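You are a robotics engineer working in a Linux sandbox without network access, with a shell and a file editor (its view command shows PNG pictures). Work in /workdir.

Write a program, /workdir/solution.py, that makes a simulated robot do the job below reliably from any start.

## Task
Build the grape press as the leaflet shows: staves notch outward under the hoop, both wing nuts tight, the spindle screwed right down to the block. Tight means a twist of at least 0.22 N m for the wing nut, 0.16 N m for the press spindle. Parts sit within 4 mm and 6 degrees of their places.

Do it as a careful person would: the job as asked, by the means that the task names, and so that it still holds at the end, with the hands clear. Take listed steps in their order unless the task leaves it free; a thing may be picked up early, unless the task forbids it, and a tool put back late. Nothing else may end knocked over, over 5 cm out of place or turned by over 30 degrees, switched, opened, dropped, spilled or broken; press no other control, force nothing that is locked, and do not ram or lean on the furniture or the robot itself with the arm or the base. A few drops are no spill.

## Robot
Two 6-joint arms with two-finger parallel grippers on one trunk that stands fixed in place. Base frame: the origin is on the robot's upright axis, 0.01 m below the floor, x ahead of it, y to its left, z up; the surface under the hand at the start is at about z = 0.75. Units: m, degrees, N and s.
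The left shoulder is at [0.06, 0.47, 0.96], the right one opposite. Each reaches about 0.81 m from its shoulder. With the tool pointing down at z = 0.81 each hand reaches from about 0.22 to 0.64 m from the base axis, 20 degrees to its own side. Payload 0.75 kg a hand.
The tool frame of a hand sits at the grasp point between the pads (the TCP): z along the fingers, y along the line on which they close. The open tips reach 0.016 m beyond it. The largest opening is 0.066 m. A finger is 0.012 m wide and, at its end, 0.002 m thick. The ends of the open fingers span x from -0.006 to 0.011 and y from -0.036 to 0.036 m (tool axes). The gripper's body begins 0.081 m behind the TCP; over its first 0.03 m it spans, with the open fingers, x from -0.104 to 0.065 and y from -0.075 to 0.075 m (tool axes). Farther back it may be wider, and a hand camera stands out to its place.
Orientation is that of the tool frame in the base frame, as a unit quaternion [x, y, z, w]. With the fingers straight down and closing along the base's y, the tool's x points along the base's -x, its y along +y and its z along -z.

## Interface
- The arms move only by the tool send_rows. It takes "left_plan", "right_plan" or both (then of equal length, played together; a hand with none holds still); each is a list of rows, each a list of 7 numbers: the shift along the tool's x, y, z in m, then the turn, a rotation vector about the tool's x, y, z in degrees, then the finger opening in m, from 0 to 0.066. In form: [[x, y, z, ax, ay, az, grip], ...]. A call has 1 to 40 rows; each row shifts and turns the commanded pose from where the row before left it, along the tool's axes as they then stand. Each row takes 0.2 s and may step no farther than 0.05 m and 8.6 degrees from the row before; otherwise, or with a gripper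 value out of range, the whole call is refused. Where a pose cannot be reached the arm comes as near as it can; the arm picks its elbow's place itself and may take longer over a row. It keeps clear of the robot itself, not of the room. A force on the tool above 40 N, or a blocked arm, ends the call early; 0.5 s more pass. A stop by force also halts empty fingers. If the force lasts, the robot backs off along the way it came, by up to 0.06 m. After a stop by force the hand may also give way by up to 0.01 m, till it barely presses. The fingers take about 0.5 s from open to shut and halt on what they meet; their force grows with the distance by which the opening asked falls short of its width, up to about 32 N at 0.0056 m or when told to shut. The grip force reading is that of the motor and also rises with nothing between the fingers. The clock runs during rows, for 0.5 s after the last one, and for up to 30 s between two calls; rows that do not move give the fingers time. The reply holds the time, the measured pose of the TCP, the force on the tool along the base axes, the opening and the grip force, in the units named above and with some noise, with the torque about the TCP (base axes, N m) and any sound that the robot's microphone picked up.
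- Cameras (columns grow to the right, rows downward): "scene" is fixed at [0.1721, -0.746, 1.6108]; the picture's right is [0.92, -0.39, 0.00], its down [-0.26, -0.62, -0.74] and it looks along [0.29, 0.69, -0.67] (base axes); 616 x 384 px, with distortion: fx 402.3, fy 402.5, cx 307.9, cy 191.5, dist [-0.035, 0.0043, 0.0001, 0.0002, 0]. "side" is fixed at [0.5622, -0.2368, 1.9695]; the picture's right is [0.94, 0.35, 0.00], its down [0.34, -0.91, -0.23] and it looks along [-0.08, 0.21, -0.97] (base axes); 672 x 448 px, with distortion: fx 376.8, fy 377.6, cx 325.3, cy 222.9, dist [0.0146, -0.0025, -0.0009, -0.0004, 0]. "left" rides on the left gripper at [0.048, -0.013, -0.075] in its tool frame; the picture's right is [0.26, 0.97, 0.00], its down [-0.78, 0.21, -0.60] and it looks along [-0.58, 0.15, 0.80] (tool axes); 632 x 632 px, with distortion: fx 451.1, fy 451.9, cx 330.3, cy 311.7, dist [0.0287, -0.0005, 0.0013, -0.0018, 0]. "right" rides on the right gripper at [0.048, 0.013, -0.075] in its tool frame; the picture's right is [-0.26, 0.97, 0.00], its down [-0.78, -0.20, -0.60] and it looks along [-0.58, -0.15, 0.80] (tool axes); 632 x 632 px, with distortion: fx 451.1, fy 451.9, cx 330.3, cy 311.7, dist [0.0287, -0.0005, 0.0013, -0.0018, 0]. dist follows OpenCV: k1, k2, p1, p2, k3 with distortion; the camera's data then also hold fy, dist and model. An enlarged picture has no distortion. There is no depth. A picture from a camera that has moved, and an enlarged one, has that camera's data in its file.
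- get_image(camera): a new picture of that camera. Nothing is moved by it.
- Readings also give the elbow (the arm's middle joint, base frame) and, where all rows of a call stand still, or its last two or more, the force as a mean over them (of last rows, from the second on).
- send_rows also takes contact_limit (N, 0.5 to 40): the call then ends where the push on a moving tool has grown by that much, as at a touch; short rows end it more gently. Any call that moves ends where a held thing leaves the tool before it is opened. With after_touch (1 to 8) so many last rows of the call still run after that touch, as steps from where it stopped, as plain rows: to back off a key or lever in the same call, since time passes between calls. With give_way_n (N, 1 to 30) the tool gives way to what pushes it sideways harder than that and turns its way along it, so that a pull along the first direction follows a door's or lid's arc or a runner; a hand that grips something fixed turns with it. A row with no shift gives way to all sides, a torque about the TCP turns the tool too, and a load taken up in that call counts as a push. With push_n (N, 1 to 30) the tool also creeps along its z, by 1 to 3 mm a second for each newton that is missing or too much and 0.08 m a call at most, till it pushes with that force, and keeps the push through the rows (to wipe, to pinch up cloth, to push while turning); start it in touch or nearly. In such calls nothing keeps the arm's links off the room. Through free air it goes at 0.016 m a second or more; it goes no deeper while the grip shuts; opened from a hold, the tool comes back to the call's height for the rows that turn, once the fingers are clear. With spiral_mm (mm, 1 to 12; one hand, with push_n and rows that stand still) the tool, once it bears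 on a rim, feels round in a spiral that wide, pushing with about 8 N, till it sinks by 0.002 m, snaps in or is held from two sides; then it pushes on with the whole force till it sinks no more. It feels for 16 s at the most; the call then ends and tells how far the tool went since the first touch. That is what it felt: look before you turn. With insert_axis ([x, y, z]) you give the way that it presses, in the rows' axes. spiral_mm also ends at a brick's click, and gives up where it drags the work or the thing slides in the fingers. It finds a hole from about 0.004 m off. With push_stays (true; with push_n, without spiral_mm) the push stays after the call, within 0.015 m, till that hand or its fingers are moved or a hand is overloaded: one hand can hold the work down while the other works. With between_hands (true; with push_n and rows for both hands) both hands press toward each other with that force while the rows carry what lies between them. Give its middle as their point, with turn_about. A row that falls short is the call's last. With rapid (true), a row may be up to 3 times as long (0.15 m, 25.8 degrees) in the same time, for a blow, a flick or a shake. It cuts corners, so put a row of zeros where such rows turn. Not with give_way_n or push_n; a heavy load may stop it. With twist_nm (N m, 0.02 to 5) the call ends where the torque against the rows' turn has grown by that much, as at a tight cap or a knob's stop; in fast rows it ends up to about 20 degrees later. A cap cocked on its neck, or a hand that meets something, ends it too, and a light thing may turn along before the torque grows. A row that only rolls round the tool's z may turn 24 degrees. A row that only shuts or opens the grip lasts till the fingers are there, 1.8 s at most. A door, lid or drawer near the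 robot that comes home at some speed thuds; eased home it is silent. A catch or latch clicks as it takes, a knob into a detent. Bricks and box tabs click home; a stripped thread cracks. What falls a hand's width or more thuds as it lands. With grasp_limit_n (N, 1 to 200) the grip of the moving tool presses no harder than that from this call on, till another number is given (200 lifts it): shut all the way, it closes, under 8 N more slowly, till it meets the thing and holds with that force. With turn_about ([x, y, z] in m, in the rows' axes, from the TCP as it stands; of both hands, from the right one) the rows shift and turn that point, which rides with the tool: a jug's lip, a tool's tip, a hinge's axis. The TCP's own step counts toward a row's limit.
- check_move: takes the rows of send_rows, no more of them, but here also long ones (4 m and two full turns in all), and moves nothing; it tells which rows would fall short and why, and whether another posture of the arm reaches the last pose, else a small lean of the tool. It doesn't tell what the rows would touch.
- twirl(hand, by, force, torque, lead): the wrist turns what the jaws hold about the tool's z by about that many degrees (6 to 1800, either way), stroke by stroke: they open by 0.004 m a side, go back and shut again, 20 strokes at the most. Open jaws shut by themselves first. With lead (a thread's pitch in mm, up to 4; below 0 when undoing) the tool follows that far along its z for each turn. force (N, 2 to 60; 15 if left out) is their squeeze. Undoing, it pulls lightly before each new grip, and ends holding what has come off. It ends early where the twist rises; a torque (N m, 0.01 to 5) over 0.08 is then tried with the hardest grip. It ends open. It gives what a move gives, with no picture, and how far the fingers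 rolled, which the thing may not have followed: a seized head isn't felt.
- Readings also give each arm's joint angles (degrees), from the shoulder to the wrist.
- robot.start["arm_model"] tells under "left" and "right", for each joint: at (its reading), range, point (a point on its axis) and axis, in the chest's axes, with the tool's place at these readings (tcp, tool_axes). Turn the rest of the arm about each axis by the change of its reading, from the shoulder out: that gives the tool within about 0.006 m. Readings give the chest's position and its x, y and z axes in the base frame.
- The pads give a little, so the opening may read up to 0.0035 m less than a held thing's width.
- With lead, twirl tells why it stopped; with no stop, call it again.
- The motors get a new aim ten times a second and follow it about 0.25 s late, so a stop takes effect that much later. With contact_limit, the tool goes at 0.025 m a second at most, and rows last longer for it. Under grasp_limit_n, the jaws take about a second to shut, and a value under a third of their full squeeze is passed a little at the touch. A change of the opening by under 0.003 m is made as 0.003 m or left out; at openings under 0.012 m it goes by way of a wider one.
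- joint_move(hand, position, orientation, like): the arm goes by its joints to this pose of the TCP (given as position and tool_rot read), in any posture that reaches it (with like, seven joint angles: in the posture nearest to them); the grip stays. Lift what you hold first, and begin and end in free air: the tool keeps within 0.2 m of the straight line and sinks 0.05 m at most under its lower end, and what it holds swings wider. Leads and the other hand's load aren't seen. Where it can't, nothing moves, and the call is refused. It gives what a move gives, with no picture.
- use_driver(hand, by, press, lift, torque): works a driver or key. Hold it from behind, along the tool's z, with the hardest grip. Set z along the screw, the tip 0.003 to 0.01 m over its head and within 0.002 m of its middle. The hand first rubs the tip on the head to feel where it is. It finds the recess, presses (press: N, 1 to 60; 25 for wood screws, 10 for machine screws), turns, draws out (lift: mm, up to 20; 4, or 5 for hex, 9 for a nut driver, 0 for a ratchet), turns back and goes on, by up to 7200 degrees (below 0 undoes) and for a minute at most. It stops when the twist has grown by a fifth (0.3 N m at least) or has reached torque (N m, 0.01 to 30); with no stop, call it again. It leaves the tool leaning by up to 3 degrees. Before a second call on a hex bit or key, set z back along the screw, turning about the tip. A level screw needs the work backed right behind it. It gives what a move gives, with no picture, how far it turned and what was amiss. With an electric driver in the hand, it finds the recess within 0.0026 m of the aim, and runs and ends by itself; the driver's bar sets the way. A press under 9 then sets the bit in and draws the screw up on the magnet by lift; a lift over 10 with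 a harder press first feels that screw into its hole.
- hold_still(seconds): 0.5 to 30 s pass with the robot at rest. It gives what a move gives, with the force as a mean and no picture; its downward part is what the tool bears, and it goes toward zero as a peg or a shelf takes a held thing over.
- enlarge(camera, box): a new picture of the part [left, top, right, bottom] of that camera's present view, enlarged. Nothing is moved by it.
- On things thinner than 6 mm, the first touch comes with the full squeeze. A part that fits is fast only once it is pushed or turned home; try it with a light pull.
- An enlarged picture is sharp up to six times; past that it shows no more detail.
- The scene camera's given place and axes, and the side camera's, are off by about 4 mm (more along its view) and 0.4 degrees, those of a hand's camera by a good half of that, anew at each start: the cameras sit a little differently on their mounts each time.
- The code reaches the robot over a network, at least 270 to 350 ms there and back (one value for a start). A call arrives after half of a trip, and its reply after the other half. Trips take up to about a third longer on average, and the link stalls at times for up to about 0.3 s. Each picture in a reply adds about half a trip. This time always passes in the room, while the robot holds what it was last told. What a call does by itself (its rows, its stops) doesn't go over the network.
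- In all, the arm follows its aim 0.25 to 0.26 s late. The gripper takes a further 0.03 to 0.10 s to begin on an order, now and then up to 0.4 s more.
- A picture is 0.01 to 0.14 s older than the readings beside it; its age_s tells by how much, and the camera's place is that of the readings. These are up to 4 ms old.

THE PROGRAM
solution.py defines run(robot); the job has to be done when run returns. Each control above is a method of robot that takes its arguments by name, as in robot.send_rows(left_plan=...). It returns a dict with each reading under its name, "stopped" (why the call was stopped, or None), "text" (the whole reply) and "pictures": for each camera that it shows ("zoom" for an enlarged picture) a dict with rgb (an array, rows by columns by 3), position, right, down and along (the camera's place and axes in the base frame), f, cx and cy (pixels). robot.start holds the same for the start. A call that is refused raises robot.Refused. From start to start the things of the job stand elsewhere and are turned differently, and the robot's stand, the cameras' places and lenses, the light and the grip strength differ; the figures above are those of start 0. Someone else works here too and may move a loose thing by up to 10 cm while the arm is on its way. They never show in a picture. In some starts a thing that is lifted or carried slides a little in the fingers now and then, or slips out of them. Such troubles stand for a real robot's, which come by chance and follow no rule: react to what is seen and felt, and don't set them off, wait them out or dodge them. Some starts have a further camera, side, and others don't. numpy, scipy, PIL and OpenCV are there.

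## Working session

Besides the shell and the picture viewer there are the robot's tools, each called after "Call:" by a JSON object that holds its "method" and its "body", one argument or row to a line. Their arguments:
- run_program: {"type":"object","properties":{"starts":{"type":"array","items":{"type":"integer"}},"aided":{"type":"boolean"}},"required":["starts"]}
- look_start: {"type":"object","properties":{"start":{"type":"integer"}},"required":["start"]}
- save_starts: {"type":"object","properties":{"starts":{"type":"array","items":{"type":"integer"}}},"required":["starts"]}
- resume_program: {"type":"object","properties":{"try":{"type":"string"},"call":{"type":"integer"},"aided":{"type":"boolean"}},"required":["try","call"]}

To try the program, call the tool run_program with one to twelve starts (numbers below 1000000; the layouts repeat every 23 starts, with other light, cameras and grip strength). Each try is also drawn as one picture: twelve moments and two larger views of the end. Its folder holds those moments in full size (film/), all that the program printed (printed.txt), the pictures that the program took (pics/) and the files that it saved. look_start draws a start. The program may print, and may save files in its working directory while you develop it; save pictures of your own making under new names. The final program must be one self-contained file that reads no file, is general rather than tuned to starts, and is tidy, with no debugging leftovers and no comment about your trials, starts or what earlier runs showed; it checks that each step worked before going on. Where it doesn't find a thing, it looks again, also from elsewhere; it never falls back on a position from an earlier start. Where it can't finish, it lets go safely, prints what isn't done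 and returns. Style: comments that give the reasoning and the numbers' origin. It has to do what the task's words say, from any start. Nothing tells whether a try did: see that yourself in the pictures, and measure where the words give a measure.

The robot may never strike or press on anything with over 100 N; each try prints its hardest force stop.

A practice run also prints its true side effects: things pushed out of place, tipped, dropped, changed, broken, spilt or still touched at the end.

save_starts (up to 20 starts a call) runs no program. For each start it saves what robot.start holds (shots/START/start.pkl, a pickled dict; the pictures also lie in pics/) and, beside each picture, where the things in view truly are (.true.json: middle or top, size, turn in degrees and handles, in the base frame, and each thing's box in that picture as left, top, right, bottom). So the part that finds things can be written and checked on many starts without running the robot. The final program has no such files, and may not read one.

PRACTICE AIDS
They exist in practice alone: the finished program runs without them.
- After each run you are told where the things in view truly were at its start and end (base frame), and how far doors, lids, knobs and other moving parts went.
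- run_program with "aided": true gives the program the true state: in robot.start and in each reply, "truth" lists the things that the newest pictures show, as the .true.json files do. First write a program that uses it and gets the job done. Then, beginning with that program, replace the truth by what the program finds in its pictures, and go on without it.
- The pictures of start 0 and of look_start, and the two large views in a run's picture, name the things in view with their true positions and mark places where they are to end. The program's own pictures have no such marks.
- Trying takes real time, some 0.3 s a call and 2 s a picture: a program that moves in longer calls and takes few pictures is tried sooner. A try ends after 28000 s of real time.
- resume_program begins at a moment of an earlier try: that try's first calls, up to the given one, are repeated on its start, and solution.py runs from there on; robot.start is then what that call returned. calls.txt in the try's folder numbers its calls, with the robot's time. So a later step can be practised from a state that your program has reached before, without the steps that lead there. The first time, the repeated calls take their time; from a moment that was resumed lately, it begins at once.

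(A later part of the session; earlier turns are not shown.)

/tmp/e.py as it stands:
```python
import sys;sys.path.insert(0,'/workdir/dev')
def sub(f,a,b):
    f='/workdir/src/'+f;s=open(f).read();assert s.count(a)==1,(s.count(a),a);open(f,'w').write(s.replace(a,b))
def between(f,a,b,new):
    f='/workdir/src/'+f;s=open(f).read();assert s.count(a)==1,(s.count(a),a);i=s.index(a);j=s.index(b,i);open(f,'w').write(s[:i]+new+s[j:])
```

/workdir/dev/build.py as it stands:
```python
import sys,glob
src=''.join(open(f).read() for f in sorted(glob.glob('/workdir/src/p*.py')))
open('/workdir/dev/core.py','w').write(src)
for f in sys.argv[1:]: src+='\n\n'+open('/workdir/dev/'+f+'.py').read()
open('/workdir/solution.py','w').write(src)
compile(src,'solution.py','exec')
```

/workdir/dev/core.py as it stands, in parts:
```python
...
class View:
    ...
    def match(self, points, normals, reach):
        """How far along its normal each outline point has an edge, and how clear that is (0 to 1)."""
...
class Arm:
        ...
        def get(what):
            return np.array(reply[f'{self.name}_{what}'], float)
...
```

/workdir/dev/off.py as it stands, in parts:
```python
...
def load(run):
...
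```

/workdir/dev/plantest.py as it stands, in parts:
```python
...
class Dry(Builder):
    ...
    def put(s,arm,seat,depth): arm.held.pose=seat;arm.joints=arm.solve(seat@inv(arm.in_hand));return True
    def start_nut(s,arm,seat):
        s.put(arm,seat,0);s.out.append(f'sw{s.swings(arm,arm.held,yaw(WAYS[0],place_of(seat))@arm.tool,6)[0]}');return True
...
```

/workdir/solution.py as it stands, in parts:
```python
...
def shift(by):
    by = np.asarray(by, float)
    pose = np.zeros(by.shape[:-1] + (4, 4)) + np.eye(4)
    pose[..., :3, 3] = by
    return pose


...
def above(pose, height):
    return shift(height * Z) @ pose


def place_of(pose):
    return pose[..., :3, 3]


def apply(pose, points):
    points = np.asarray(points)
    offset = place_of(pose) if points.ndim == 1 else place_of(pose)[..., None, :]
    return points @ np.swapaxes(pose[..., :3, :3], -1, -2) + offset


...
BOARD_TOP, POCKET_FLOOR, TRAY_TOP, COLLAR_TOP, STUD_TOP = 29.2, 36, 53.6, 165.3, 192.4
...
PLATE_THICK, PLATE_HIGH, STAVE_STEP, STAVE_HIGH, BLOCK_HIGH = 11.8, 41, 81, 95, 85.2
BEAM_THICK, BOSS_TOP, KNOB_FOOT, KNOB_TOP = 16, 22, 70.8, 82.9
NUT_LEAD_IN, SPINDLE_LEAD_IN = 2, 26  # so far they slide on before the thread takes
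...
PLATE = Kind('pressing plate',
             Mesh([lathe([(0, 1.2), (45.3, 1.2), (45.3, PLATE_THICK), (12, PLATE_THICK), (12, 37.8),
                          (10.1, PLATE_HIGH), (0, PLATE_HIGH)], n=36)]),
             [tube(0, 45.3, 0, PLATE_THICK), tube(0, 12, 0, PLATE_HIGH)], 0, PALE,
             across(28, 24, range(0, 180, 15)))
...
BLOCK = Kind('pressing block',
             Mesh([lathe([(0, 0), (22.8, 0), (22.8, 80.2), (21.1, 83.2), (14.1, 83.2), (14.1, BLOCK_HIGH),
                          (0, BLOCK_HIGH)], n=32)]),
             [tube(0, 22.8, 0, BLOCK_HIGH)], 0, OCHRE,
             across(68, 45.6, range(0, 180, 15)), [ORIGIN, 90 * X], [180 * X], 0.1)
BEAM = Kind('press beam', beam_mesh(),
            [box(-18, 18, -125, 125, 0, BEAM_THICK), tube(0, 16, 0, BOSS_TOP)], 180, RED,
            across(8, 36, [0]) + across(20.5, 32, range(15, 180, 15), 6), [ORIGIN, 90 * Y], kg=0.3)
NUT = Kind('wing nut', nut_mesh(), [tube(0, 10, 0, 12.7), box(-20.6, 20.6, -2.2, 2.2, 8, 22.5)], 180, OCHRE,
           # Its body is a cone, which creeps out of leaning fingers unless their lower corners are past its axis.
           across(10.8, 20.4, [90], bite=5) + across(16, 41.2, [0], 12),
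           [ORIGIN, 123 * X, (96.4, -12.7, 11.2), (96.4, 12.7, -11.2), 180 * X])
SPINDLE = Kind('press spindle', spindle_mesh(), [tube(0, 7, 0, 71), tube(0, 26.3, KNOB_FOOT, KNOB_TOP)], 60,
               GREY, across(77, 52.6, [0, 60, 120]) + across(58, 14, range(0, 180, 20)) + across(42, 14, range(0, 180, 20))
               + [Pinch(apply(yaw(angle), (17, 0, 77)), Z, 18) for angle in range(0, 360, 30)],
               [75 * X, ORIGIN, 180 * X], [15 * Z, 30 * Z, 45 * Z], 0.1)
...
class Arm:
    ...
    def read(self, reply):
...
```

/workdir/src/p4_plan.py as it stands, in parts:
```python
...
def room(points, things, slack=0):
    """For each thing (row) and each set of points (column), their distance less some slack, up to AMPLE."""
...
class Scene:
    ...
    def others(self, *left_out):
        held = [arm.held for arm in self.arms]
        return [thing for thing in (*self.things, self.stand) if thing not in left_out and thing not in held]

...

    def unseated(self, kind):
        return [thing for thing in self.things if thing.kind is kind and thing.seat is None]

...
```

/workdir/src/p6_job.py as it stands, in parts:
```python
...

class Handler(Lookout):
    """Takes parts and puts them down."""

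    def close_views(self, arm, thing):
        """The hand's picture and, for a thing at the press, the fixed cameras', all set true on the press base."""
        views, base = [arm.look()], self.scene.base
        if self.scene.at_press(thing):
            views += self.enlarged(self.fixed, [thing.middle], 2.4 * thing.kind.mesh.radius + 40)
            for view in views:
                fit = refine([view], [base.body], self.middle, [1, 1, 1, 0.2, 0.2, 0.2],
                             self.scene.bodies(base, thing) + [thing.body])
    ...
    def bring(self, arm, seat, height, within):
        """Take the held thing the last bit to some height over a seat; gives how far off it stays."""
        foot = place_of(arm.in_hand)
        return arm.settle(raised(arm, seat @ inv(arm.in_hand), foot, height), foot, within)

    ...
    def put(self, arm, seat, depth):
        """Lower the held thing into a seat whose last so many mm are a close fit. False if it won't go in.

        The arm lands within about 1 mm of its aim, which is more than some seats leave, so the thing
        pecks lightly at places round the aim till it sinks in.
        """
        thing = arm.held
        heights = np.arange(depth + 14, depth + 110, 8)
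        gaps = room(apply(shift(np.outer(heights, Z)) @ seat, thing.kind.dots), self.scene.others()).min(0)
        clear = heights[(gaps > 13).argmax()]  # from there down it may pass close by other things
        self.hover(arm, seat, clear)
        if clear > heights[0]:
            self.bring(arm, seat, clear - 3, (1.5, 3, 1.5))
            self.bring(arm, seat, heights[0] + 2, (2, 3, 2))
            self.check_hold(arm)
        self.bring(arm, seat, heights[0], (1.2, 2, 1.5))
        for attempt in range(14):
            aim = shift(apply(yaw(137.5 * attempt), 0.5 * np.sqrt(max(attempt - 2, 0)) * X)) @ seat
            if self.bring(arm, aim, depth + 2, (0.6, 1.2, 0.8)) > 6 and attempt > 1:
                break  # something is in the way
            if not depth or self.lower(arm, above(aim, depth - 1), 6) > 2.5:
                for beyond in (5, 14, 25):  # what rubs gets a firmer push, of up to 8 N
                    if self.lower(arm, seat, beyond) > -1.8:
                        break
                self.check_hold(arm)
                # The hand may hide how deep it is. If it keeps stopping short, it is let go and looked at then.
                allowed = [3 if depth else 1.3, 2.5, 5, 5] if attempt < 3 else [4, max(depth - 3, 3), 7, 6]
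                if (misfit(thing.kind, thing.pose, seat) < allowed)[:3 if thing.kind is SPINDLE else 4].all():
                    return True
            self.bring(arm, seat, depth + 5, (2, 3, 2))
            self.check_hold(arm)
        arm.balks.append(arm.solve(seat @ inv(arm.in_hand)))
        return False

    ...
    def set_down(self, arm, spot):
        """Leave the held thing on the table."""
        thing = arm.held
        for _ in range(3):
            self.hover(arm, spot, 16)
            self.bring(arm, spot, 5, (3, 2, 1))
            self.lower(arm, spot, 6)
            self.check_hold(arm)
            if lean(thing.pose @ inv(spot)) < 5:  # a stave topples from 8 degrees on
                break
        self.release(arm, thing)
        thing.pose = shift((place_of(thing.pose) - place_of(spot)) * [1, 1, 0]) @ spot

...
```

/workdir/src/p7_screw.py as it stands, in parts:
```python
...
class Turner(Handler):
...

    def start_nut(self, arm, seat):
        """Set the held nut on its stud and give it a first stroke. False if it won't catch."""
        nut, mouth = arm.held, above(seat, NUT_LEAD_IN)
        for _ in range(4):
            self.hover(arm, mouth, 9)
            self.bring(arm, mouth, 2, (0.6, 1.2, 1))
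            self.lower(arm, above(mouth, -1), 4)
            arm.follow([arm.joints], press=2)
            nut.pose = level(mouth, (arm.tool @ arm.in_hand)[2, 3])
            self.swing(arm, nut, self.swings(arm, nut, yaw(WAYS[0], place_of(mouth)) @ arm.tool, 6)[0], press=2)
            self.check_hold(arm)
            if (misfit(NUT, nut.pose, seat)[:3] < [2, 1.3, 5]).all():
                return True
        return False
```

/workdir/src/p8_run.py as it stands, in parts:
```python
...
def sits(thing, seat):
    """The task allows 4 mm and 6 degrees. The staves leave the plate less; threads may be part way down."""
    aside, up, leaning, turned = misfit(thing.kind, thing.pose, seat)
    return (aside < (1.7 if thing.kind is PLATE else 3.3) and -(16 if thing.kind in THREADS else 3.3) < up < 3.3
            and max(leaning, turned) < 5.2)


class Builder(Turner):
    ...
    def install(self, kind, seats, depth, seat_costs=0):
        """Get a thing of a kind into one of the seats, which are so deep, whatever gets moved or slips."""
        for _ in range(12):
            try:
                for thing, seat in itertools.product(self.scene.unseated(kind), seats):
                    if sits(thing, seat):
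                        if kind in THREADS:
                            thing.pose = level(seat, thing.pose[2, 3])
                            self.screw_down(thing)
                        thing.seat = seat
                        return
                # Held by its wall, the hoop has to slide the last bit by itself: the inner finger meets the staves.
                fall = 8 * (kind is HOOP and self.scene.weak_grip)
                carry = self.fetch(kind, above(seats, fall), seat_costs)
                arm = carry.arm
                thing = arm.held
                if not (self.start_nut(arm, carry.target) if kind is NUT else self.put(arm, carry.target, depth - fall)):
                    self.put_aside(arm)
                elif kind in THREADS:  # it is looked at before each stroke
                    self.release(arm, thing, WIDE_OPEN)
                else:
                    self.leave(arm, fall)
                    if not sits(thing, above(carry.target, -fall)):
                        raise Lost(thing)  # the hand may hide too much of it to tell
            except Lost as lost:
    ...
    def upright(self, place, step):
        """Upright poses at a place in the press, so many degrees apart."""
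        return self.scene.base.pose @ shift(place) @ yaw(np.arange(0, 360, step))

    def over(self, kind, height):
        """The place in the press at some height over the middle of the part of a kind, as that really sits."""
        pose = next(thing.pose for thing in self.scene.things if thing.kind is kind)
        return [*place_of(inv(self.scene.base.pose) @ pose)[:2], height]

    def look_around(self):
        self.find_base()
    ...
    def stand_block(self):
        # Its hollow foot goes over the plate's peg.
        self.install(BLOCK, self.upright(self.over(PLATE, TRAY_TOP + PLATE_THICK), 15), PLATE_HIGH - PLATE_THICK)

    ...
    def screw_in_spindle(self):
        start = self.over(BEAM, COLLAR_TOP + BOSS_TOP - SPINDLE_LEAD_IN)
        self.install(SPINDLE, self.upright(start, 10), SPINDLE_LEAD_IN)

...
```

Call:
{"method": "run_program", "body": {
  "starts": [305,306,307,308,309]
}}

```text
start 305: the program ran to its end; ended at 3137 s after 1377 calls; force stops 0; side effects: none; picture: runs/071_start305/film.png
truly, at the start (base frame, m): oak stave middle [0.565, 0.461, 0.781], turned 142.0 degrees; oak stave middle [0.534, 0.35, 0.781], turned 173.0 degrees; oak stave middle [0.46, 0.227, 0.781], turned -103.0 degrees; oak stave middle [0.36, 0.279, 0.781], turned -77.0 degrees; oak stave middle [0.696, 0.428, 0.781], turned 88.0 degrees; oak stave middle [0.623, 0.339, 0.781], turned 173.0 degrees; oak stave middle [0.615, 0.275, 0.781], turned 173.0 degrees; oak stave middle [0.608, 0.21, 0.781], turned 173.0 degrees; iron hoop middle [0.731, 0.258, 0.74], turned -22.0 degrees; pressing plate middle [0.478, -0.26, 0.754], turned 88.0 degrees; pressing block middle [0.395, -0.146, 0.776], turned 119.0 degrees; press beam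 middle [0.408, -0.508, 0.744], turned 153.0 degrees; wing nut middle [0.504, -0.182, 0.745], turned -22.0 degrees; wing nut middle [0.365, -0.237, 0.745], turned 8.0 degrees; press spindle middle [0.585, -0.308, 0.751], turned -74.0 degrees
truly, at the end (base frame, m): oak stave middle [0.58, 0.039, 0.817], turned 38.0 degrees; oak stave middle [0.494, -0.03, 0.817], turned -141.0 degrees; oak stave middle [0.531, -0.05, 0.817], turned -97.0 degrees; oak stave middle [0.571, -0.039, 0.817], turned -53.0 degrees; oak stave middle [0.544, 0.059, 0.817], turned 83.0 degrees; oak stave middle [0.483, 0.011, 0.817], turned 173.0 degrees; oak stave middle [0.592, -0.002, 0.817], turned -7.0 degrees; oak stave middle [0.504, 0.048, 0.817], turned 128.0 degrees; iron hoop middle [0.538, 0.005, 0.857], turned -96.0 degrees; pressing plate middle [0.538, 0.006, 0.808], turned 4.0 degrees; pressing block middle [0.538, 0.006, 0.842], turned 18.0 degrees; press beam middle [0.538, 0.005, 0.909], turned -97.0 degrees; wing nut middle [0.525, -0.1, 0.926], turned 69.0 degrees; wing nut middle [0.55, 0.109, 0.926], turned -11.0 degrees; press spindle middle [0.538, 0.005, 0.926], turned -97.0 degrees
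The press is built.

start 306: the program ran to its end; ended at 2746 s after 1278 calls; force stops 2, the hardest at 40 N; side effects: none; picture: runs/071_start306/film.png
truly, at the start (base frame, m): oak stave middle [0.452, 0.487, 0.796], turned 104.0 degrees; oak stave middle [0.49, 0.352, 0.796], turned 179.0 degrees; oak stave middle [0.49, 0.287, 0.796], turned 179.0 degrees; oak stave middle [0.489, 0.234, 0.796], turned -179.0 degrees; oak stave middle [0.686, 0.447, 0.796], turned 121.0 degrees; oak stave middle [0.58, 0.351, 0.796], turned 179.0 degrees; oak stave middle [0.58, 0.286, 0.796], turned 179.0 degrees; oak stave middle [0.687, 0.113, 0.796], turned -120.0 degrees; iron hoop middle [0.714, 0.331, 0.756], turned 102.0 degrees; pressing plate middle [0.314, -0.241, 0.769], turned -77.0 degrees; pressing block middle [0.507, -0.231, 0.791], turned 133.0 degrees; press beam middle [0.647, -0.303, 0.76], turned -86.0 degrees; wing nut middle [0.403, -0.327, 0.76], turned -109.0 degrees; wing nut middle [0.418, -0.442, 0.76], turned -54.0 degrees; press spindle middle [0.539, -0.342, 0.766], turned 134.0 degrees
truly, at the end (base frame, m): oak stave middle [0.586, 0.008, 0.832], turned -1.0 degrees; oak stave middle [0.531, -0.046, 0.832], turned -91.0 degrees; oak stave middle [0.57, 0.047, 0.832], turned 45.0 degrees; oak stave middle [0.492, -0.029, 0.832], turned -136.0 degrees; oak stave middle [0.57, -0.031, 0.832], turned -46.0 degrees; oak stave middle [0.478, 0.009, 0.832], turned 179.0 degrees; oak stave middle [0.494, 0.048, 0.832], turned 134.0 degrees; oak stave middle [0.533, 0.064, 0.832], turned 89.0 degrees; iron hoop middle [0.533, 0.008, 0.873], turned 89.0 degrees; pressing plate middle [0.531, 0.009, 0.823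], turned 178.0 degrees; pressing block middle [0.531, 0.009, 0.857], turned -162.0 degrees; press beam middle [0.533, 0.01, 0.925], turned -91.0 degrees; wing nut middle [0.53, -0.096, 0.941], turned -131.0 degrees; wing nut middle [0.533, 0.114, 0.941], turned 178.0 degrees; press spindle middle [0.533, 0.01, 0.941], turned -100.0 degrees
The press is built.

start 307: the program ran to its end; ended at 2742 s after 1231 calls; force stops 0; side effects: none; picture: runs/071_start307/film.png
truly, at the start (base frame, m): oak stave middle [0.429, 0.303, 0.792], turned -175.0 degrees; oak stave middle [0.458, 0.253, 0.792], turned -179.0 degrees; oak stave middle [0.293, 0.098, 0.792], turned 29.0 degrees; oak stave middle [0.411, 0.098, 0.792], turned -119.0 degrees; oak stave middle [0.596, 0.341, 0.792], turned -177.0 degrees; oak stave middle [0.548, 0.255, 0.792], turned -179.0 degrees; oak stave middle [0.549, 0.19, 0.792], turned -179.0 degrees; oak stave middle [0.627, 0.102, 0.792], turned -71.0 degrees; iron hoop middle [0.659, 0.215, 0.751], turned 1.0 degrees; pressing plate middle [0.251, -0.416, 0.765], turned 116.0 degrees; pressing block middle [0.426, -0.313, 0.787], turned -88.0 degrees; press beam middle [0.69, -0.339, 0.755], turned -95.0 degrees; wing nut middle [0.379, -0.435, 0.756], turned 113.0 degrees; wing nut middle [0.442, -0.486, 0.756], turned 31.0 degrees; press spindle middle [0.597, -0.374, 0.761], turned 89.0 degrees; copper coil middle [0.434, 0.961, 0.805], turned -89.0 degrees
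truly, at the end (base frame, m): oak stave middle [0.456, -0.089, 0.828], turned -179.0 degrees; oak stave middle [0.565, -0.087, 0.828], turned 2.0 degrees; oak stave middle [0.548, -0.048, 0.828], turned 46.0 degrees; oak stave middle [0.471, -0.127, 0.828], turned -134.0 degrees; oak stave middle [0.549, -0.126, 0.828], turned -43.0 degrees; oak stave middle [0.509, -0.033, 0.828], turned 91.0 degrees; oak stave middle [0.47, -0.05, 0.828], turned 136.0 degrees; oak stave middle [0.511, -0.143, 0.828], turned -89.0 degrees; iron hoop middle [0.511, -0.089, 0.868], turned 91.0 degrees; pressing plate middle [0.512, -0.085, 0.819], turned -1.0 degrees; pressing block middle [0.512, -0.085, 0.853], turned -62.0 degrees; press beam middle [0.511, -0.087, 0.92], turned -89.0 degrees; wing nut middle [0.512, -0.193, 0.937], turned -121.0 degrees; wing nut middle [0.508, 0.017, 0.937], turned 45.0 degrees; press spindle middle [0.511, -0.087, 0.937], turned -179.0 degrees
The press is built.

start 308: the program ran to its end; ended at 3170 s after 1338 calls; force stops 8, the hardest at 40 N; side effects: none; picture: runs/071_start308/film.png
truly, at the start (base frame, m): oak stave middle [0.449, 0.428, 0.795], turned -70.0 degrees; oak stave middle [0.45, 0.325, 0.795], turned -176.0 degrees; oak stave middle [0.323, 0.195, 0.795], turned 117.0 degrees; oak stave middle [0.327, 0.09, 0.795], turned -102.0 degrees; oak stave middle [0.575, 0.451, 0.795], turned -11.0 degrees; oak stave middle [0.54, 0.331, 0.795], turned -176.0 degrees; oak stave middle [0.544, 0.266, 0.795], turned -176.0 degrees; oak stave middle [0.548, 0.201, 0.795], turned -176.0 degrees; iron hoop middle [0.667, 0.343, 0.754], turned 96.0 degrees; pressing plate middle [0.349, -0.121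, 0.768], turned -97.0 degrees; pressing block middle [0.618, -0.254, 0.79], turned 16.0 degrees; press beam middle [0.766, -0.376, 0.758], turned 24.0 degrees; wing nut middle [0.446, -0.207, 0.759], turned -132.0 degrees; wing nut middle [0.397, -0.326, 0.759], turned -60.0 degrees; press spindle middle [0.493, -0.309, 0.765], turned 174.0 degrees
truly, at the end (base frame, m): oak stave middle [0.558, -0.05, 0.831], turned -41.0 degrees; oak stave middle [0.513, 0.041, 0.831], turned 94.0 degrees; oak stave middle [0.571, -0.01, 0.831], turned 4.0 degrees; oak stave middle [0.52, -0.069, 0.831], turned -88.0 degrees; oak stave middle [0.553, 0.028, 0.831], turned 49.0 degrees; oak stave middle [0.48, -0.055, 0.831], turned -132.0 degrees; oak stave middle [0.461, -0.018, 0.831], turned -177.0 degrees; oak stave middle [0.477, 0.022, 0.831], turned 139.0 degrees; iron hoop middle [0.518, -0.015, 0.872], turned 93.0 degrees; pressing plate middle [0.518, -0.013, 0.822], turned -11.0 degrees; pressing block middle [0.518, -0.013, 0.856], turned 2.0 degrees; press beam middle [0.516, -0.013, 0.923], turned 94.0 degrees; wing nut middle [0.523, -0.119, 0.94], turned -102.0 degrees; wing nut middle [0.51, 0.091, 0.94], turned 169.0 degrees; press spindle middle [0.516, -0.013, 0.94], turned -37.0 degrees
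The press is built.

start 309: the program ran to its end; ended at 2567 s after 1209 calls; force stops 1, the hardest at 40 N; side effects: none; picture: runs/071_start309/film.png
truly, at the start (base frame, m): oak stave middle [0.334, 0.328, 0.785], turned -74.0 degrees; oak stave middle [0.495, 0.38, 0.785], turned 174.0 degrees; oak stave middle [0.408, 0.4, 0.785], turned -131.0 degrees; oak stave middle [0.34, 0.232, 0.785], turned -130.0 degrees; oak stave middle [0.504, 0.527, 0.785], turned 97.0 degrees; oak stave middle [0.585, 0.371, 0.785], turned 174.0 degrees; oak stave middle [0.578, 0.307, 0.785], turned 174.0 degrees; oak stave middle [0.469, 0.187, 0.785], turned 59.0 degrees; iron hoop middle [0.732, 0.341, 0.745], turned -20.0 degrees; pressing plate middle [0.238, -0.28, 0.758], turned -28.0 degrees; pressing block middle [0.507, -0.147, 0.78], turned -17.0 degrees; press beam middle [0.644, -0.286, 0.749], turned 151.0 degrees; wing nut middle [0.368, -0.264, 0.749], turned -60.0 degrees; wing nut middle [0.41, -0.372, 0.749], turned 50.0 degrees; press spindle middle [0.462, -0.236, 0.755], turned 23.0 degrees
truly, at the end (base frame, m): oak stave middle [0.561, 0.029, 0.821], turned -6.0 degrees; oak stave middle [0.512, 0.09, 0.821], turned 85.0 degrees; oak stave middle [0.471, 0.077, 0.821], turned 130.0 degrees; oak stave middle [0.541, -0.008, 0.821], turned -51.0 degrees; oak stave middle [0.452, 0.04, 0.821], turned 174.0 degrees; oak stave middle [0.501, -0.02, 0.821], turned -95.0 degrees; oak stave middle [0.464, 0.0, 0.821], turned -140.0 degrees; oak stave middle [0.548, 0.07, 0.821], turned 39.0 degrees; iron hoop middle [0.507, 0.035, 0.862], turned 84.0 degrees; pressing plate middle [0.507, 0.037, 0.812], turned -166.0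 degrees; pressing block middle [0.508, 0.037, 0.846], turned -67.0 degrees; press beam middle [0.507, 0.036, 0.914], turned -96.0 degrees; wing nut middle [0.496, -0.069, 0.93], turned 67.0 degrees; wing nut middle [0.516, 0.14, 0.93], turned -6.0 degrees; press spindle middle [0.507, 0.036, 0.93], turned -155.0 degrees
The press is built.
```

View /workdir/runs/071_start307/film.png

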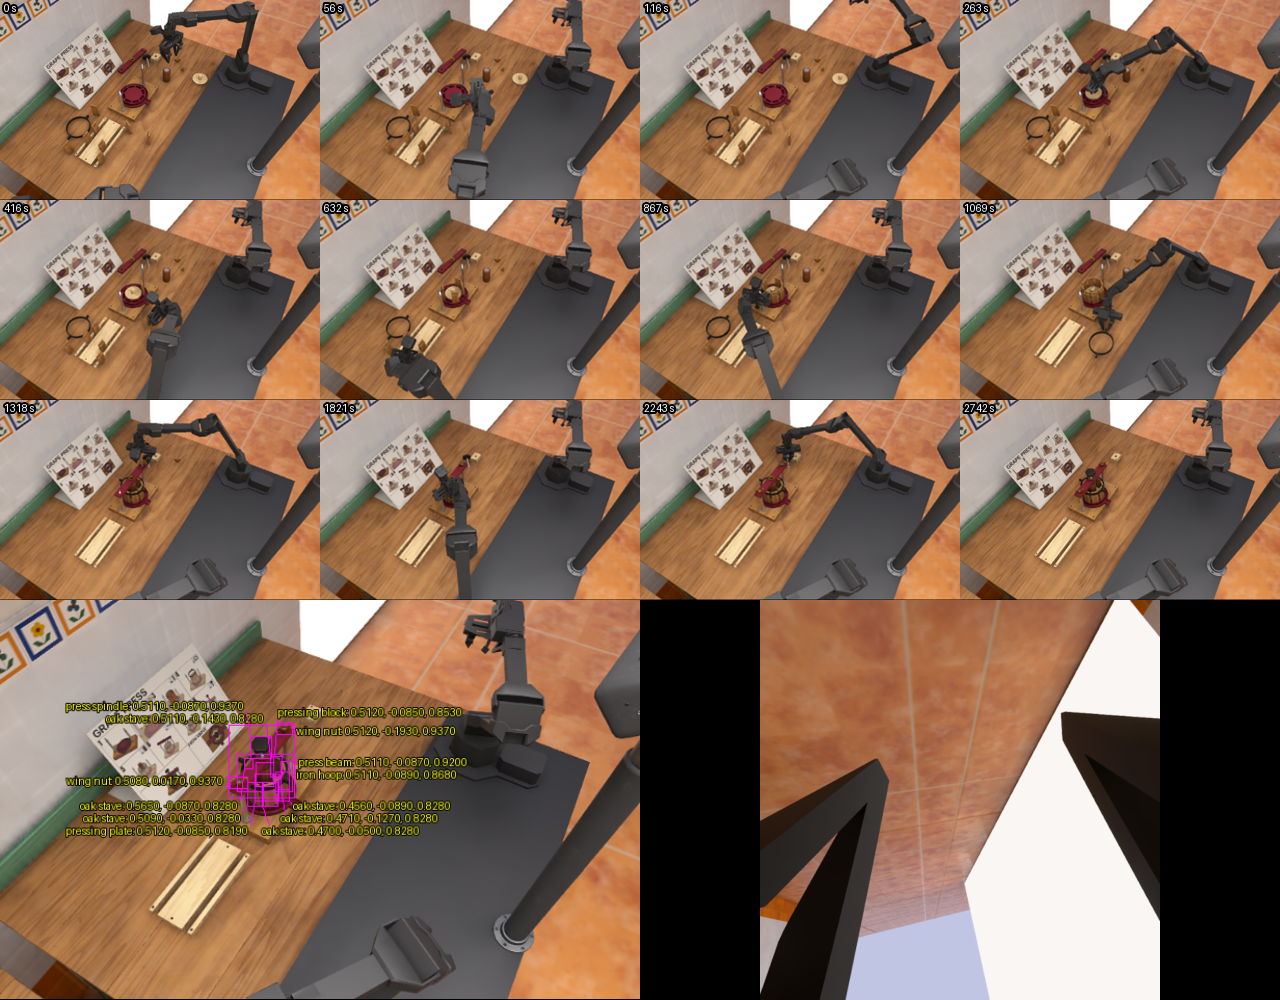

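```bash
cd /workdir && cat > dev/plateoff.py <<'E'
import glob,re,pickle,sys,numpy as np
np.set_printoptions(precision=1,suppress=True)
for f in sorted(glob.glob(f'/workdir/runs/{sys.argv[1]}*/trace.txt')):
    ck={m[2]:int(m[1]) for m in (re.match(r'\[(\d+) \d+s\] CKPT (.*) real',l) for l in open(f)) if m}
    if 'pressing block' not in ck: continue
    L=pickle.load(open(f.replace('trace.txt','log.pkl'),'rb'));T=[(i,q['truth']) for n,k,q,i in L if q.get('truth')]
    S=[[t['centre'] for t in tr if t['name']=='oak stave'] for i,tr in T if i>ck['iron hoop']] if 'iron hoop' in ck else []
    S=[s for s in S if len(s)==8]
    if not S or 'pressing plate' not in ck: continue
    c=np.mean(S[-1],0)[:2]*1000;u=c-[60,-470];u/=np.linalg.norm(u);R=np.array([u,[-u[1],u[0]]])
    def at(name,call):
        p=[t['centre'] for i,tr in T if i<=call for t in tr if t['name']==name][-1];return R@(np.array(p[:2])*1000-c)
    print(f.split('/')[-2].ljust(13),*[str(at('pressing plate',ck[k])).ljust(12) for k in('pressing plate','iron hoop','pressing block')],str(at('pressing plate',9999)).ljust(12),'| block',str(at('pressing block',ck['pressing block'])).ljust(12),at('pressing block',9999))
E
timeout 300 dev/py plateoff.py '06[1-7]'
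```

```text
061_start50   [0.8 0.8]    [0.8 0.8]    [3.7 0.7]    [3.7 0.7]    | block [ 4.3 -0.1]  [ 4.3 -0.1]
061_start62   [-0.1  1.3]  [-0.1  1.3]  [2.  0.7]    [2.  0.7]    | block [2.7 1.4]    [2.7 1.4]
061_start63   [-0.8 -0.2]  [-0.1 -1. ]  [ 1.3 -1. ]  [ 1.3 -1. ]  | block [ 2.  -0.3]  [ 2.  -0.3]
061_start64   [0.2 0.9]    [0.2 0.9]    [2.4 0.6]    [2.4 0.6]    | block [2.4 0.6]    [2.4 0.6]
061_start65   [-1.2 -0.6]  [-1.2 -0.6]  [ 1.6 -0.4]  [ 1.6 -0.4]  | block [ 2.4 -1. ]  [ 2.4 -1. ]
061_start67   [-1.7  0.2]  [-1.7  0.2]  [-0.3  0.4]  [-0.3  0.4]  | block [1.1 0.6]    [1.1 0.6]
061_start68   [-0.4 -0.3]  [-0.4 -0.3]  [1.8 0.3]    [1.8 0.3]    | block [ 1.1 -0.4]  [ 1.1 -0.4]
062_start69   [-0.1  1.4]  [-0.1  1.4]  [0.7 2.1]    [0.7 2.1]    | block [0.7 2.1]    [0.7 2.1]
062_start70   [-1.   0.2]  [-1.   0.2]  [1.1 1. ]    [1.1 1. ]    | block [1.1 1. ]    [1.1 1. ]
062_start71   [-0.1  1.9]  [ 0.4 -0.9]  [-0.4 -0.3]  [-0.4 -0.3]  | block [0.2 0.5]    [0.2 0.5]
062_start72   [0. 0.]      [0. 0.]      [0. 0.]      [0. 0.]      | block [0.5 0.8]    [0.5 0.8]
062_start73   [-0.4  0.8]  [0.4 2.9]    [ 3.1 -0. ]  [ 3.1 -0. ]  | block [ 3.1 -0. ]  [ 3.1 -0. ]
062_start74   [-33.4 -29.9] [-33.4 -29.9] [-33.4 -29.9] [-33.4 -29.9] | block [-33.4 -29.9] [-33.4 -29.9]
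062_start75   [-0.4  0.7]  [-0.4  0.7]  [2.5 0.7]    [2.5 0.7]    | block [2.5 0.7]    [2.5 0.7]
064_start76   [-1.2 -0.2]  [-1.2 -0.2]  [-1.2 -0.2]  [-1.2 -0.2]  | block [-0.5  0.5]  [-0.5  0.5]
064_start77   [ 1.5 -0.1]  [ 1.5 -0.1]  [ 1.6 -1.6]  [ 1.6 -1.6]  | block [ 2.3 -0.8]  [ 2.3 -0.8]
064_start78   [0.3 0.4]    [0.3 0.4]    [1.7 0.4]    [1.7 0.4]    | block [1.7 0.4]    [1.7 0.4]
064_start79   [-22.4  16.4] [-22.4  16.4] [-20.2  17. ] [-20.2  17. ] | block [-21.   16.4] [-21.   16.4]
064_start80   [-0.7  0.6]  [ 1.6 -1.4]  [0.7 0.7]    [0.7 0.7]    | block [0.6 2.1]    [0.6 2.1]
064_start81   [-0.5 -0.8]  [-0.5 -0.8]  [ 1.1 -2. ]  [ 1.1 -2. ]  | block [ 1.1 -2. ]  [ 1.1 -2. ]
064_start82   [ 0.1 -0.1]  [ 0.1 -0.1]  [1.5 0. ]    [1.5 0. ]    | block [1.5 0. ]    [1.5 0. ]
066_start103  [-1.3  1.5]  [-0.6  0.8]  [0.1 1.6]    [0.1 1.6]    | block [0.7 2.4]    [0.7 2.4]
066_start83   [-0.2 -0.6]  [-0.2 -0.6]  [ 1.9 -1.3]  [ 1.9 -1.3]  | block [ 1.9 -1.3]  [ 1.9 -1.3]
066_start84   [-0.3  0.1]  [-0.3  0.1]  [2.6 0.3]    [2.6 0.3]    | block [2.6 0.3]    [2.6 0.3]
066_start85   [-0.1  1.3]  [-0.1  1.3]  [2.7 0. ]    [2.7 0. ]    | block [2.7 0. ]    [2.7 0. ]
066_start86   [ 0.8 -0.5]  [ 0.8 -0.5]  [0.8 1. ]    [0.8 1. ]    | block [1.5 0.2]    [1.5 0.2]
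066_start87   [-0.7  0.5]  [-0.7  0.5]  [ 2.3 -0.4]  [ 2.3 -0.4]  | block [ 3.7 -0.1]  [ 3.7 -0.1]
066_start88   [-1.9  0.3]  [-1.9  0.3]  [-0.5  0.4]  [-0.5  0.4]  | block [ 0.3 -0.2]  [ 0.3 -0.2]
067_start90   [ 0.4 -0.1]  [ 0.4 -0.1]  [1.6 1.4]    [1.6 1.4]    | block [1.6 1.4]    [1.6 1.4]
067_start91   [-0.2  0.9]  [-0.2  0.9]  [2.  1.5]    [2.  1.5]    | block [2.  1.5]    [2.  1.5]
067_start92   [1.1 1.5]    [1.1 1.5]    [2.5 1.6]    [2.5 1.6]    | block [2.5 1.6]    [2.5 1.6]
067_start93   [-0.2  1.4]  [-0.2  1.4]  [1.9 2.2]    [1.9 2.2]    | block [2.6 2.9]    [2.6 2.9]
067_start94   [-0.3  0.5]  [-0.3  0.5]  [ 1.4 -0.7]  [ 1.4 -0.7]  | block [1.9 0.2]    [1.9 0.2]
067_start95   [-1.   0.5]  [-1.   0.5]  [-0.8 -1.7]  [-0.8 -1.7]  | block [-0.5 -0.8]  [-0.5 -0.8]
067_start97   [ 0.  -0.4]  [ 0.  -0.4]  [ 2.2 -0. ]  [ 2.2 -0. ]  | block [ 2.2 -0. ]  [ 2.2 -0. ]
```

```bash
cd /workdir && grep -n "'lower'" dev/x1.py | cut -c1-250; for r in 061_start50 066_start87 067_start93 066_start84 064_start76; do echo == $r; awk '/TAKE pressing block/{p=1} p{print} /CKPT pressing block/{exit}' runs/$r/trace.txt | cut -c1-150 | sed 's/ sd \[.*//' | tail -21; done; cat dev/t3.py
```

```text
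20:wrapm(Handler,'lower',after=lambda r,n,s,arm,pose,b:say('   lower',untwist(inv(pose)@arm.tool@arm.in_hand)))
86:wrapm(Handler,'lower',before=lambda *a:STATE.update(drop=None))
== 061_start50
[514 851s]    settle 0.7 1 [ 0.   0.2 -0.6  0.1  0.2 -0. ] q [ 22.4  39.6  82.7  36.5  46.8 -82.6]
[515 851s]     check_place sup 0.67 n 319 [-0.1 -0.2 -0.3  0.1  0.1 -1. ]
[515 851s]    settle 0.6 0 [ 0.1  0.4 -0.3 -0.   0.1  1. ] q [ 22.4  39.6  82.7  36.5  46.8 -82.6]
[516 853s]    grip 0 gap 44.4
[518 855s]     check_hold sup 0.69 n 271 [-0.5 -0.8  0.5  0.1 -0.   0.3]
[518 855s]     check_hold sup 0.70 n 269 [-0.6 -0.9  0.6  1.4 -0.1  2.5]
[518 855s] PUT pressing block [  0.1   1.3  65.4   0.  -30. ] gap 44.4
[521 865s]    settle 1.6 2 [ 0.3 -0.9 -1.2 -0.6  0.4 -0.3] q [48.3 41.7 56.6 -3.1 51.4  7.1]
[524 865s]     check_hold sup 0.73 n 364 [ 0.3  0.  -0.2  0.1  0.4  0.3]
[524 865s]     check_hold sup 0.72 n 363 [ 0.3  0.  -0.2  0.7  0.4  1.2]
[525 868s]    settle 1.0 1 [ 0.6  0.7 -0.3 -0.4  0.4 -0.3] q [48.3 41.7 56.6 -2.9 50.9  6.8]
[529 874s]    settle 0.5 4 [-0.5 -0.1  0.   0.1 -0.  -0.1] q [48.3 41.2 59.9 -3.  47.4  6.9]
[530 876s]    lower [ 0.  -1.2 -8.1 -0.5  0.1 -0. ]
[531 881s]    lower [ 1.8  3.4  0.6  0.5 -0.3 -0. ]
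[534 881s]     check_hold sup 0.71 n 340 [ 0.3  0.1 -0.3 -0.2  1.1  0.3]
[534 881s]     check_hold sup 0.72 n 341 [ 0.3  0.1 -0.3  0.5  1.2  1.4]
[534 881s]    misfit [2.  0.7 0.6 0. ]
[534 881s] put True 16
[536 885s]    grip 59.9 gap 60.4
[540 887s] LEFT [  2.4   3.   66.8   0.3 -32.1]
[540 887s] CKPT pressing block real 1138 cpu 180
== 066_start87
[694 1240s]    settle 1.2 1 [ 0.1  0.2  1.2  0.1 -0.   0.5] q [   3.1   47.5   67.2   24.3   81.8 -121.9]
[695 1240s]     check_place sup 0.85 n 314 [ 0.5 -0.   1.   0.1 -0.2  0.7]
[695 1240s]    settle 0.5 0 [-0.4  0.3  0.1  0.   0.2 -0.1] q [   3.1   47.5   67.2   24.3   81.8 -121.9]
[696 1242s]    grip 0 gap 44.4
[698 1244s]     check_hold sup 0.89 n 263 [ 0.7  0.4  0.8 -0.1 -0.2  0. ]
[698 1244s]     check_hold sup 0.87 n 264 [ 0.6  0.4  0.9 -1.4 -0.2 -2.1]
[698 1244s] PUT pressing block [  -0.3   -0.2   65.4    0.  -135. ] gap 44.4
[701 1257s]    settle 1.6 1 [-1.2  0.7 -0.8  0.2  0.4 -0.3] q [ 42.8  36.7  65.8 -28.6  61.3  67.2]
[704 1257s]     check_hold sup 0.75 n 355 [-0.  -0.   0.1  0.1  0.2  0.2]
[704 1257s]     check_hold sup 0.75 n 356 [-0.1 -0.   0.2 -2.   0.2 -3.3]
[705 1260s]    settle 1.4 1 [-1.   0.5 -0.8  0.1  0.5 -0.2] q [ 42.8  36.7  65.9 -28.7  61.2  66.9]
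[706 1262s]    settle 1.0 1 [ 0.5 -0.1  0.8 -0.2 -0.   0.2] q [ 42.9  37.2  67.3 -29.8  59.3  67.9]
[707 1264s]    lower [ 1.3 -0.1 -8.6 -0.1 -0.7 -0.2]
[708 1268s]    lower [-3.2  2.   0.4  0.5  0.2  0.1]
[711 1268s]     check_hold sup 0.71 n 335 [ 0.1 -0.1 -0.1  0.4  0.8 -0. ]
[711 1268s]     check_hold sup 0.71 n 335 [ 0.1 -0.1 -0.   1.9  0.8  2.7]
[711 1268s]    misfit [2.7 0.4 0.5 0. ]
[711 1268s] put True 13
[713 1273s]    grip 59.9 gap 60.4
[717 1275s] LEFT [   2.6    1.3   65.9    0.4 -130.7]
[717 1275s] CKPT pressing block real 1563 cpu 207
== 067_start93
[656 1123s]    settle 0.7 1 [ 0.   0.7 -0.1  0.1 -0.1 -0.2] q [ 20.2  47.5  64.6  25.7  44.1 -44.7]
[657 1123s]     check_place sup 0.81 n 317 [ 0.2  0.2  0.3  0.2 -0.  -0.2]
[657 1123s]    settle 0.7 0 [-0.1  0.6 -0.4 -0.  -0.1  0. ] q [ 20.2  47.5  64.6  25.7  44.1 -44.7]
[658 1126s]    grip 0 gap 44.4
[660 1128s]     check_hold sup 0.77 n 268 [-0.2  0.5  0.1  0.2 -0.1 -0.2]
[660 1128s]     check_hold sup 0.78 n 268 [-0.2  0.5  0.1 -0.  -0.1 -0.6]
[660 1128s] PUT pressing block [  0.1   1.2  65.4   0.  -15. ] gap 44.4
[662 1135s]    settle 1.2 1 [-0.7  0.7 -0.6  0.1  0.1  0. ] q [41.2 40.9 55.7  6.3 53.6 -5.3]
[665 1135s]     check_hold sup 0.77 n 448 [ 0.2 -0.  -0.3 -0.1  0.1 -0. ]
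[665 1135s]     check_hold sup 0.77 n 449 [ 0.2 -0.  -0.3 -0.1  0.1 -0.1]
[665 1135s]    settle 1.2 0 [-1.   0.5 -0.4  0.1  0.2  0.1] q [41.2 40.9 55.7  6.3 53.6 -5.3]
[673 1147s]    settle 1.0 8 [ 0.5 -0.4  0.8  0.1 -0.2  0. ] q [41.1 41.1 57.5  6.  51.3 -5.3]
[674 1149s]    lower [ 0.2  0.4 -3.7 -0.1  0.   0. ]
[675 1154s]    lower [ 0.5  1.3  0.6  0.2  0.1 -0.2]
[678 1154s]     check_hold sup 0.77 n 405 [ 0.1  0.  -0.1  0.   0.4 -0.2]
[678 1154s]     check_hold sup 0.76 n 413 [ 0.1  0.  -0.1 -0.2  0.4 -0.6]
[678 1154s]    misfit [0.8 0.6 0.3 0. ]
[678 1154s] put True 18
[680 1158s]    grip 59.9 gap 59.5
[684 1160s] LEFT [  0.4   3.3  66.3   0.4 -14.5]
[684 1160s] CKPT pressing block real 1556 cpu 195
== 066_start84
[654 1164s]    settle 0.8 1 [-0.6  0.4  0.3 -0.2  0.3  0.3] q [  5.6  51.2  63.6  41.6  62.7 -91.5]
[655 1164s]     check_place sup 0.80 n 285 [ 0.4 -0.1 -0.   0.  -0.   0.4]
[656 1166s]    settle 0.6 1 [-0.4  0.4  0.3 -0.3 -0.1  0.3] q [  5.6  51.2  63.6  41.6  62.5 -92. ]
[657 1167s]    grip 0 gap 44.5
[659 1169s]     check_hold sup 0.76 n 242 [ 0.  -0.2  0.2  0.1  0.  -0.2]
[659 1169s]     check_hold sup 0.76 n 242 [ 0.  -0.3  0.3 -0.4  0.  -0.9]
[659 1169s] PUT pressing block [ -0.5  -0.1  65.4   0.  -45. ] gap 44.5
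[661 1178s]    settle 1.6 1 [-0.   0.5  1.5  0.3 -0.  -0. ] q [ 43.7  42.3  58.4 -13.2  45.4  23. ]
[664 1178s]     check_hold sup 0.77 n 421 [ 0.5  0.1 -0.2 -0.   0.3 -0. ]
[664 1178s]     check_hold sup 0.78 n 421 [ 0.5  0.1 -0.2 -0.8  0.3 -1. ]
[664 1178s]    settle 1.7 0 [-0.9  0.1  1.4  0.1  0.3  0. ] q [ 43.7  42.3  58.4 -13.2  45.4  23. ]
[670 1188s]    settle 0.8 6 [ 0.2 -0.5 -0.6 -0.   0.2 -0.2] q [ 43.7  43.2  59.6 -14.1  43.6  24. ]
[671 1190s]    lower [-0.3 -0.1 -6.  -0.3 -0.1 -0.1]
[672 1195s]    lower [ 0.4  3.6  0.3  0.5 -0.3 -0. ]
[675 1195s]     check_hold sup 0.76 n 362 [-0.  -0.1 -0.2 -0.1  1.  -0.1]
[675 1195s]     check_hold sup 0.77 n 360 [-0.  -0.1 -0.2 -0.6  1.  -0.8]
[675 1195s]    misfit [2.4 0.5 0.5 0. ]
[675 1195s] put True 16
[677 1200s]    grip 60.0 gap 59.5
[681 1202s] LEFT [  0.8   1.   65.3   0.4 -43.9]
[681 1202s] CKPT pressing block real 1709 cpu 203
== 064_start76
[626 1018s]    settle 1.2 1 [-0.8 -0.7 -0.4 -0.   0.3  0.4] q [ 44.4  43.3  83.  -50.7  67.3 116.4]
[627 1018s]     check_place sup 0.78 n 271 [-0.1 -0.4 -0.1 -0.1 -0.   0.1]
[627 1018s]    settle 0.9 0 [-0.7 -0.4 -0.3  0.1  0.3  0.3] q [ 44.4  43.3  83.  -50.7  67.3 116.4]
[628 1020s]    grip 0 gap 44.9
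[630 1022s]     check_hold sup 0.74 n 231 [-0.1 -0.4  0.  -0.2 -0.   0.2]
[630 1022s]     check_hold sup 0.74 n 230 [-0.1 -0.4  0.   0.1 -0.   0.5]
[630 1022s] PUT pressing block [-0.8 -1.2 65.4  0.  75. ] gap 44.9
[633 1033s]    settle 1.6 2 [-0.9 -0.7 -1.1 -0.5  0.4 -0.2] q [ 49.1  42.4  61.4 -23.9  39.1  33.7]
[636 1033s]     check_hold sup 0.83 n 426 [ 0.  -0.1  0.   0.1  0.1  0.2]
[636 1033s]     check_hold sup 0.83 n 428 [ 0.  -0.1  0.   3.8  0.1  3.9]
[640 1040s]    settle 1.4 4 [ 1.  -0.2  1.  -0.1  0.5 -0.3] q [ 48.8  42.4  61.1 -23.1  38.9  32.9]
[643 1044s]    settle 0.9 3 [-0.4 -0.1 -0.8 -0.5  0.3 -0.1] q [ 49.1  43.2  62.3 -24.7  37.3  34.4]
[644 1046s]    lower [-1.4  0.7 -5.8 -0.1  0.3  0.4]
[645 1051s]    lower [ 0.7  0.2  0.7 -0.1 -0.2  0.2]
[648 1051s]     check_hold sup 0.81 n 364 [-0.1 -0.1  0.1  0.2  0.2 -0.1]
[648 1051s]     check_hold sup 0.79 n 368 [-0.1  0.2  0.1  0.7  0.2  0.8]
[648 1051s]    misfit [0.5 0.6 0.1 0. ]
[648 1051s] put True 18
[650 1056s]    grip 60.4 gap 60.7
[654 1058s] LEFT [-0.9 -0.7 65.6  0.3 74.8]
[654 1058s] CKPT pressing block real 1271 cpu 172
from off import *
L,P=load(sys.argv[1]);a,b=map(int,sys.argv[2:4]);h=sys.argv[4]
for n,k,q,i in L:
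    if a<=i<=b and f'{h}_joint angles' in q and n!='get_image' and n!='enlarge':
        print(i,n[:4],len(k.get(h+'_plan',[])),np.delete(q[h+'_joint angles'],2),(np.array(q[h+'_position'])*1000).round(),np.round(q[h+'_contact_force']),round(q[h+'_finger_gap']*1000,1),(q.get('stopped') or '')[:60])
```

```bash
cd /workdir && python3 - <<'E'
exec(open('/tmp/e.py').read())
sub('p6_job.py','''        """Lower the held thing into a seat whose last so many mm are a close fit. False if it won't go in.

        The arm lands within about 1 mm of its aim, which is more than some seats leave, so the thing
        pecks lightly at places round the aim till it sinks in.
        """
        thing = arm.held
        heights = np.arange(depth + 14, depth + 110, 8)
        gaps = room(apply(shift(np.outer(heights, Z)) @ seat, thing.kind.dots), self.scene.others()).min(0)
''','''        """Take the held thing into a seat whose last so many mm are a close fit. False if it won't go in."""
        heights = np.arange(depth + 14, depth + 110, 8)
        gaps = room(apply(shift(np.outer(heights, Z)) @ seat, arm.held.kind.dots), self.scene.others()).min(0)
''')
sub('p6_job.py','''        self.bring(arm, seat, heights[0], (1.2, 2, 1.5))
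        for attempt in range(14):
''','''        self.bring(arm, seat, heights[0], (1.2, 2, 1.5))
        return self.peck(arm, seat, depth)

    def put_block(self, arm, seat, depth):
        """Put the block over the plate's peg. On the way down both drift with the hand, so they are then centred."""
        peg = next(thing.pose for thing in self.scene.things if thing.kind is PLATE)
        return self.put(arm, shifted_over(seat, peg), depth) and self.peck(arm, seat, 0)

    def peck(self, arm, seat, depth):
        """Lower the held thing into a seat from just above it. False if it won't go in.

        The arm lands within about 1 mm of its aim, which is more than some seats leave, so the thing
        pecks lightly at places round the aim till it sinks in.
        """
        thing = arm.held
        for attempt in range(14):
''')
sub('p6_job.py','''

class Handler(Lookout):''','''

def shifted_over(pose, other):
    """A pose shifted sideways till it is straight over or under another."""
    return shift((place_of(other) - place_of(pose)) * [1, 1, 0]) @ pose


class Handler(Lookout):''')
sub('p6_job.py','''thing.pose = shift((place_of(thing.pose) - place_of(spot)) * [1, 1, 0]) @ spot''','''thing.pose = shifted_over(spot, thing.pose)''')
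sub('p7_screw.py','''    def start_nut(self, arm, seat):''','''    def start_nut(self, arm, seat, depth):''')
sub('p7_screw.py','''above(seat, NUT_LEAD_IN)''','''above(seat, depth)''')
sub('p8_run.py','''whatever gets moved or slips."""
''','''whatever gets moved or slips."""
        insert = {BLOCK: self.put_block, NUT: self.start_nut}.get(kind, self.put)
''')
sub('p8_run.py','''if not (self.start_nut(arm, carry.target) if kind is NUT else self.put(arm, carry.target, depth - fall)):''','''if not insert(arm, carry.target, depth - fall):''')
sub('p8_run.py','''    def over(self, kind, height):
        """The place in the press at some height over the middle of the part of a kind, as that really sits."""
        pose = next(thing.pose for thing in self.scene.things if thing.kind is kind)
        return [*place_of(inv(self.scene.base.pose) @ pose)[:2], height]

''','')
sub('p8_run.py','''        # Its hollow foot goes over the plate's peg.
        self.install(BLOCK, self.upright(self.over(PLATE, TRAY_TOP + PLATE_THICK), 15), PLATE_HIGH - PLATE_THICK)''','''        self.install(BLOCK, self.upright((TRAY_TOP + PLATE_THICK) * Z, 15), PLATE_HIGH - PLATE_THICK)''')
sub('p8_run.py','''        start = self.over(BEAM, COLLAR_TOP + BOSS_TOP - SPINDLE_LEAD_IN)
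        self.install(SPINDLE, self.upright(start, 10), SPINDLE_LEAD_IN)''','''        seats = self.upright((COLLAR_TOP + BOSS_TOP - SPINDLE_LEAD_IN) * Z, 10)
        self.install(SPINDLE, shifted_over(seats, self.scene.pose_of(BEAM)), SPINDLE_LEAD_IN)''')
sub('p6_job.py','''        peg = next(thing.pose for thing in self.scene.things if thing.kind is PLATE)
        return self.put(arm, shifted_over(seat, peg), depth) and self.peck(arm, seat, 0)''','''        return self.put(arm, shifted_over(seat, self.scene.pose_of(PLATE)), depth) and self.peck(arm, seat, 0)''')
sub('p4_plan.py','''    def unseated(self, kind):''','''    def pose_of(self, kind):
        return next(thing.pose for thing in self.things if thing.kind is kind)

    def unseated(self, kind):''')
E
sed -i 's/def start_nut(s,arm,seat):/def peck(s,arm,seat,depth): return s.put(arm,seat,depth)\n    def start_nut(s,arm,seat,depth):/' dev/plantest.py
python3 dev/build.py; grep -n "self.over(\|def place_of" -A1 solution.py; timeout 250 dev/py plantest.py bBnS 1 13 2; diff dev/final_v2.py solution.py | grep -c '^[<>]'; awk 'length>125' solution.py | wc -l
```

```text
83:def place_of(pose):
84-    return pose[..., :3, 3]
13 [495. -27.] 10s blR46 beR32[w2 [-0. -4.  9.  6. -4. -6.]] nuR20 sw125 turn148 nuR20>35 nuL20 sw115 turn129 spR53 turn105
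2 [ 548. -132.] 11s blR46 beR36[e44][w6 [  4. -15.  33.  -7. -18.  11.]] nuR20 sw155 turn180 nuR20>47 nuR20 sw90 turn73 spR14 turn130
51
3
```

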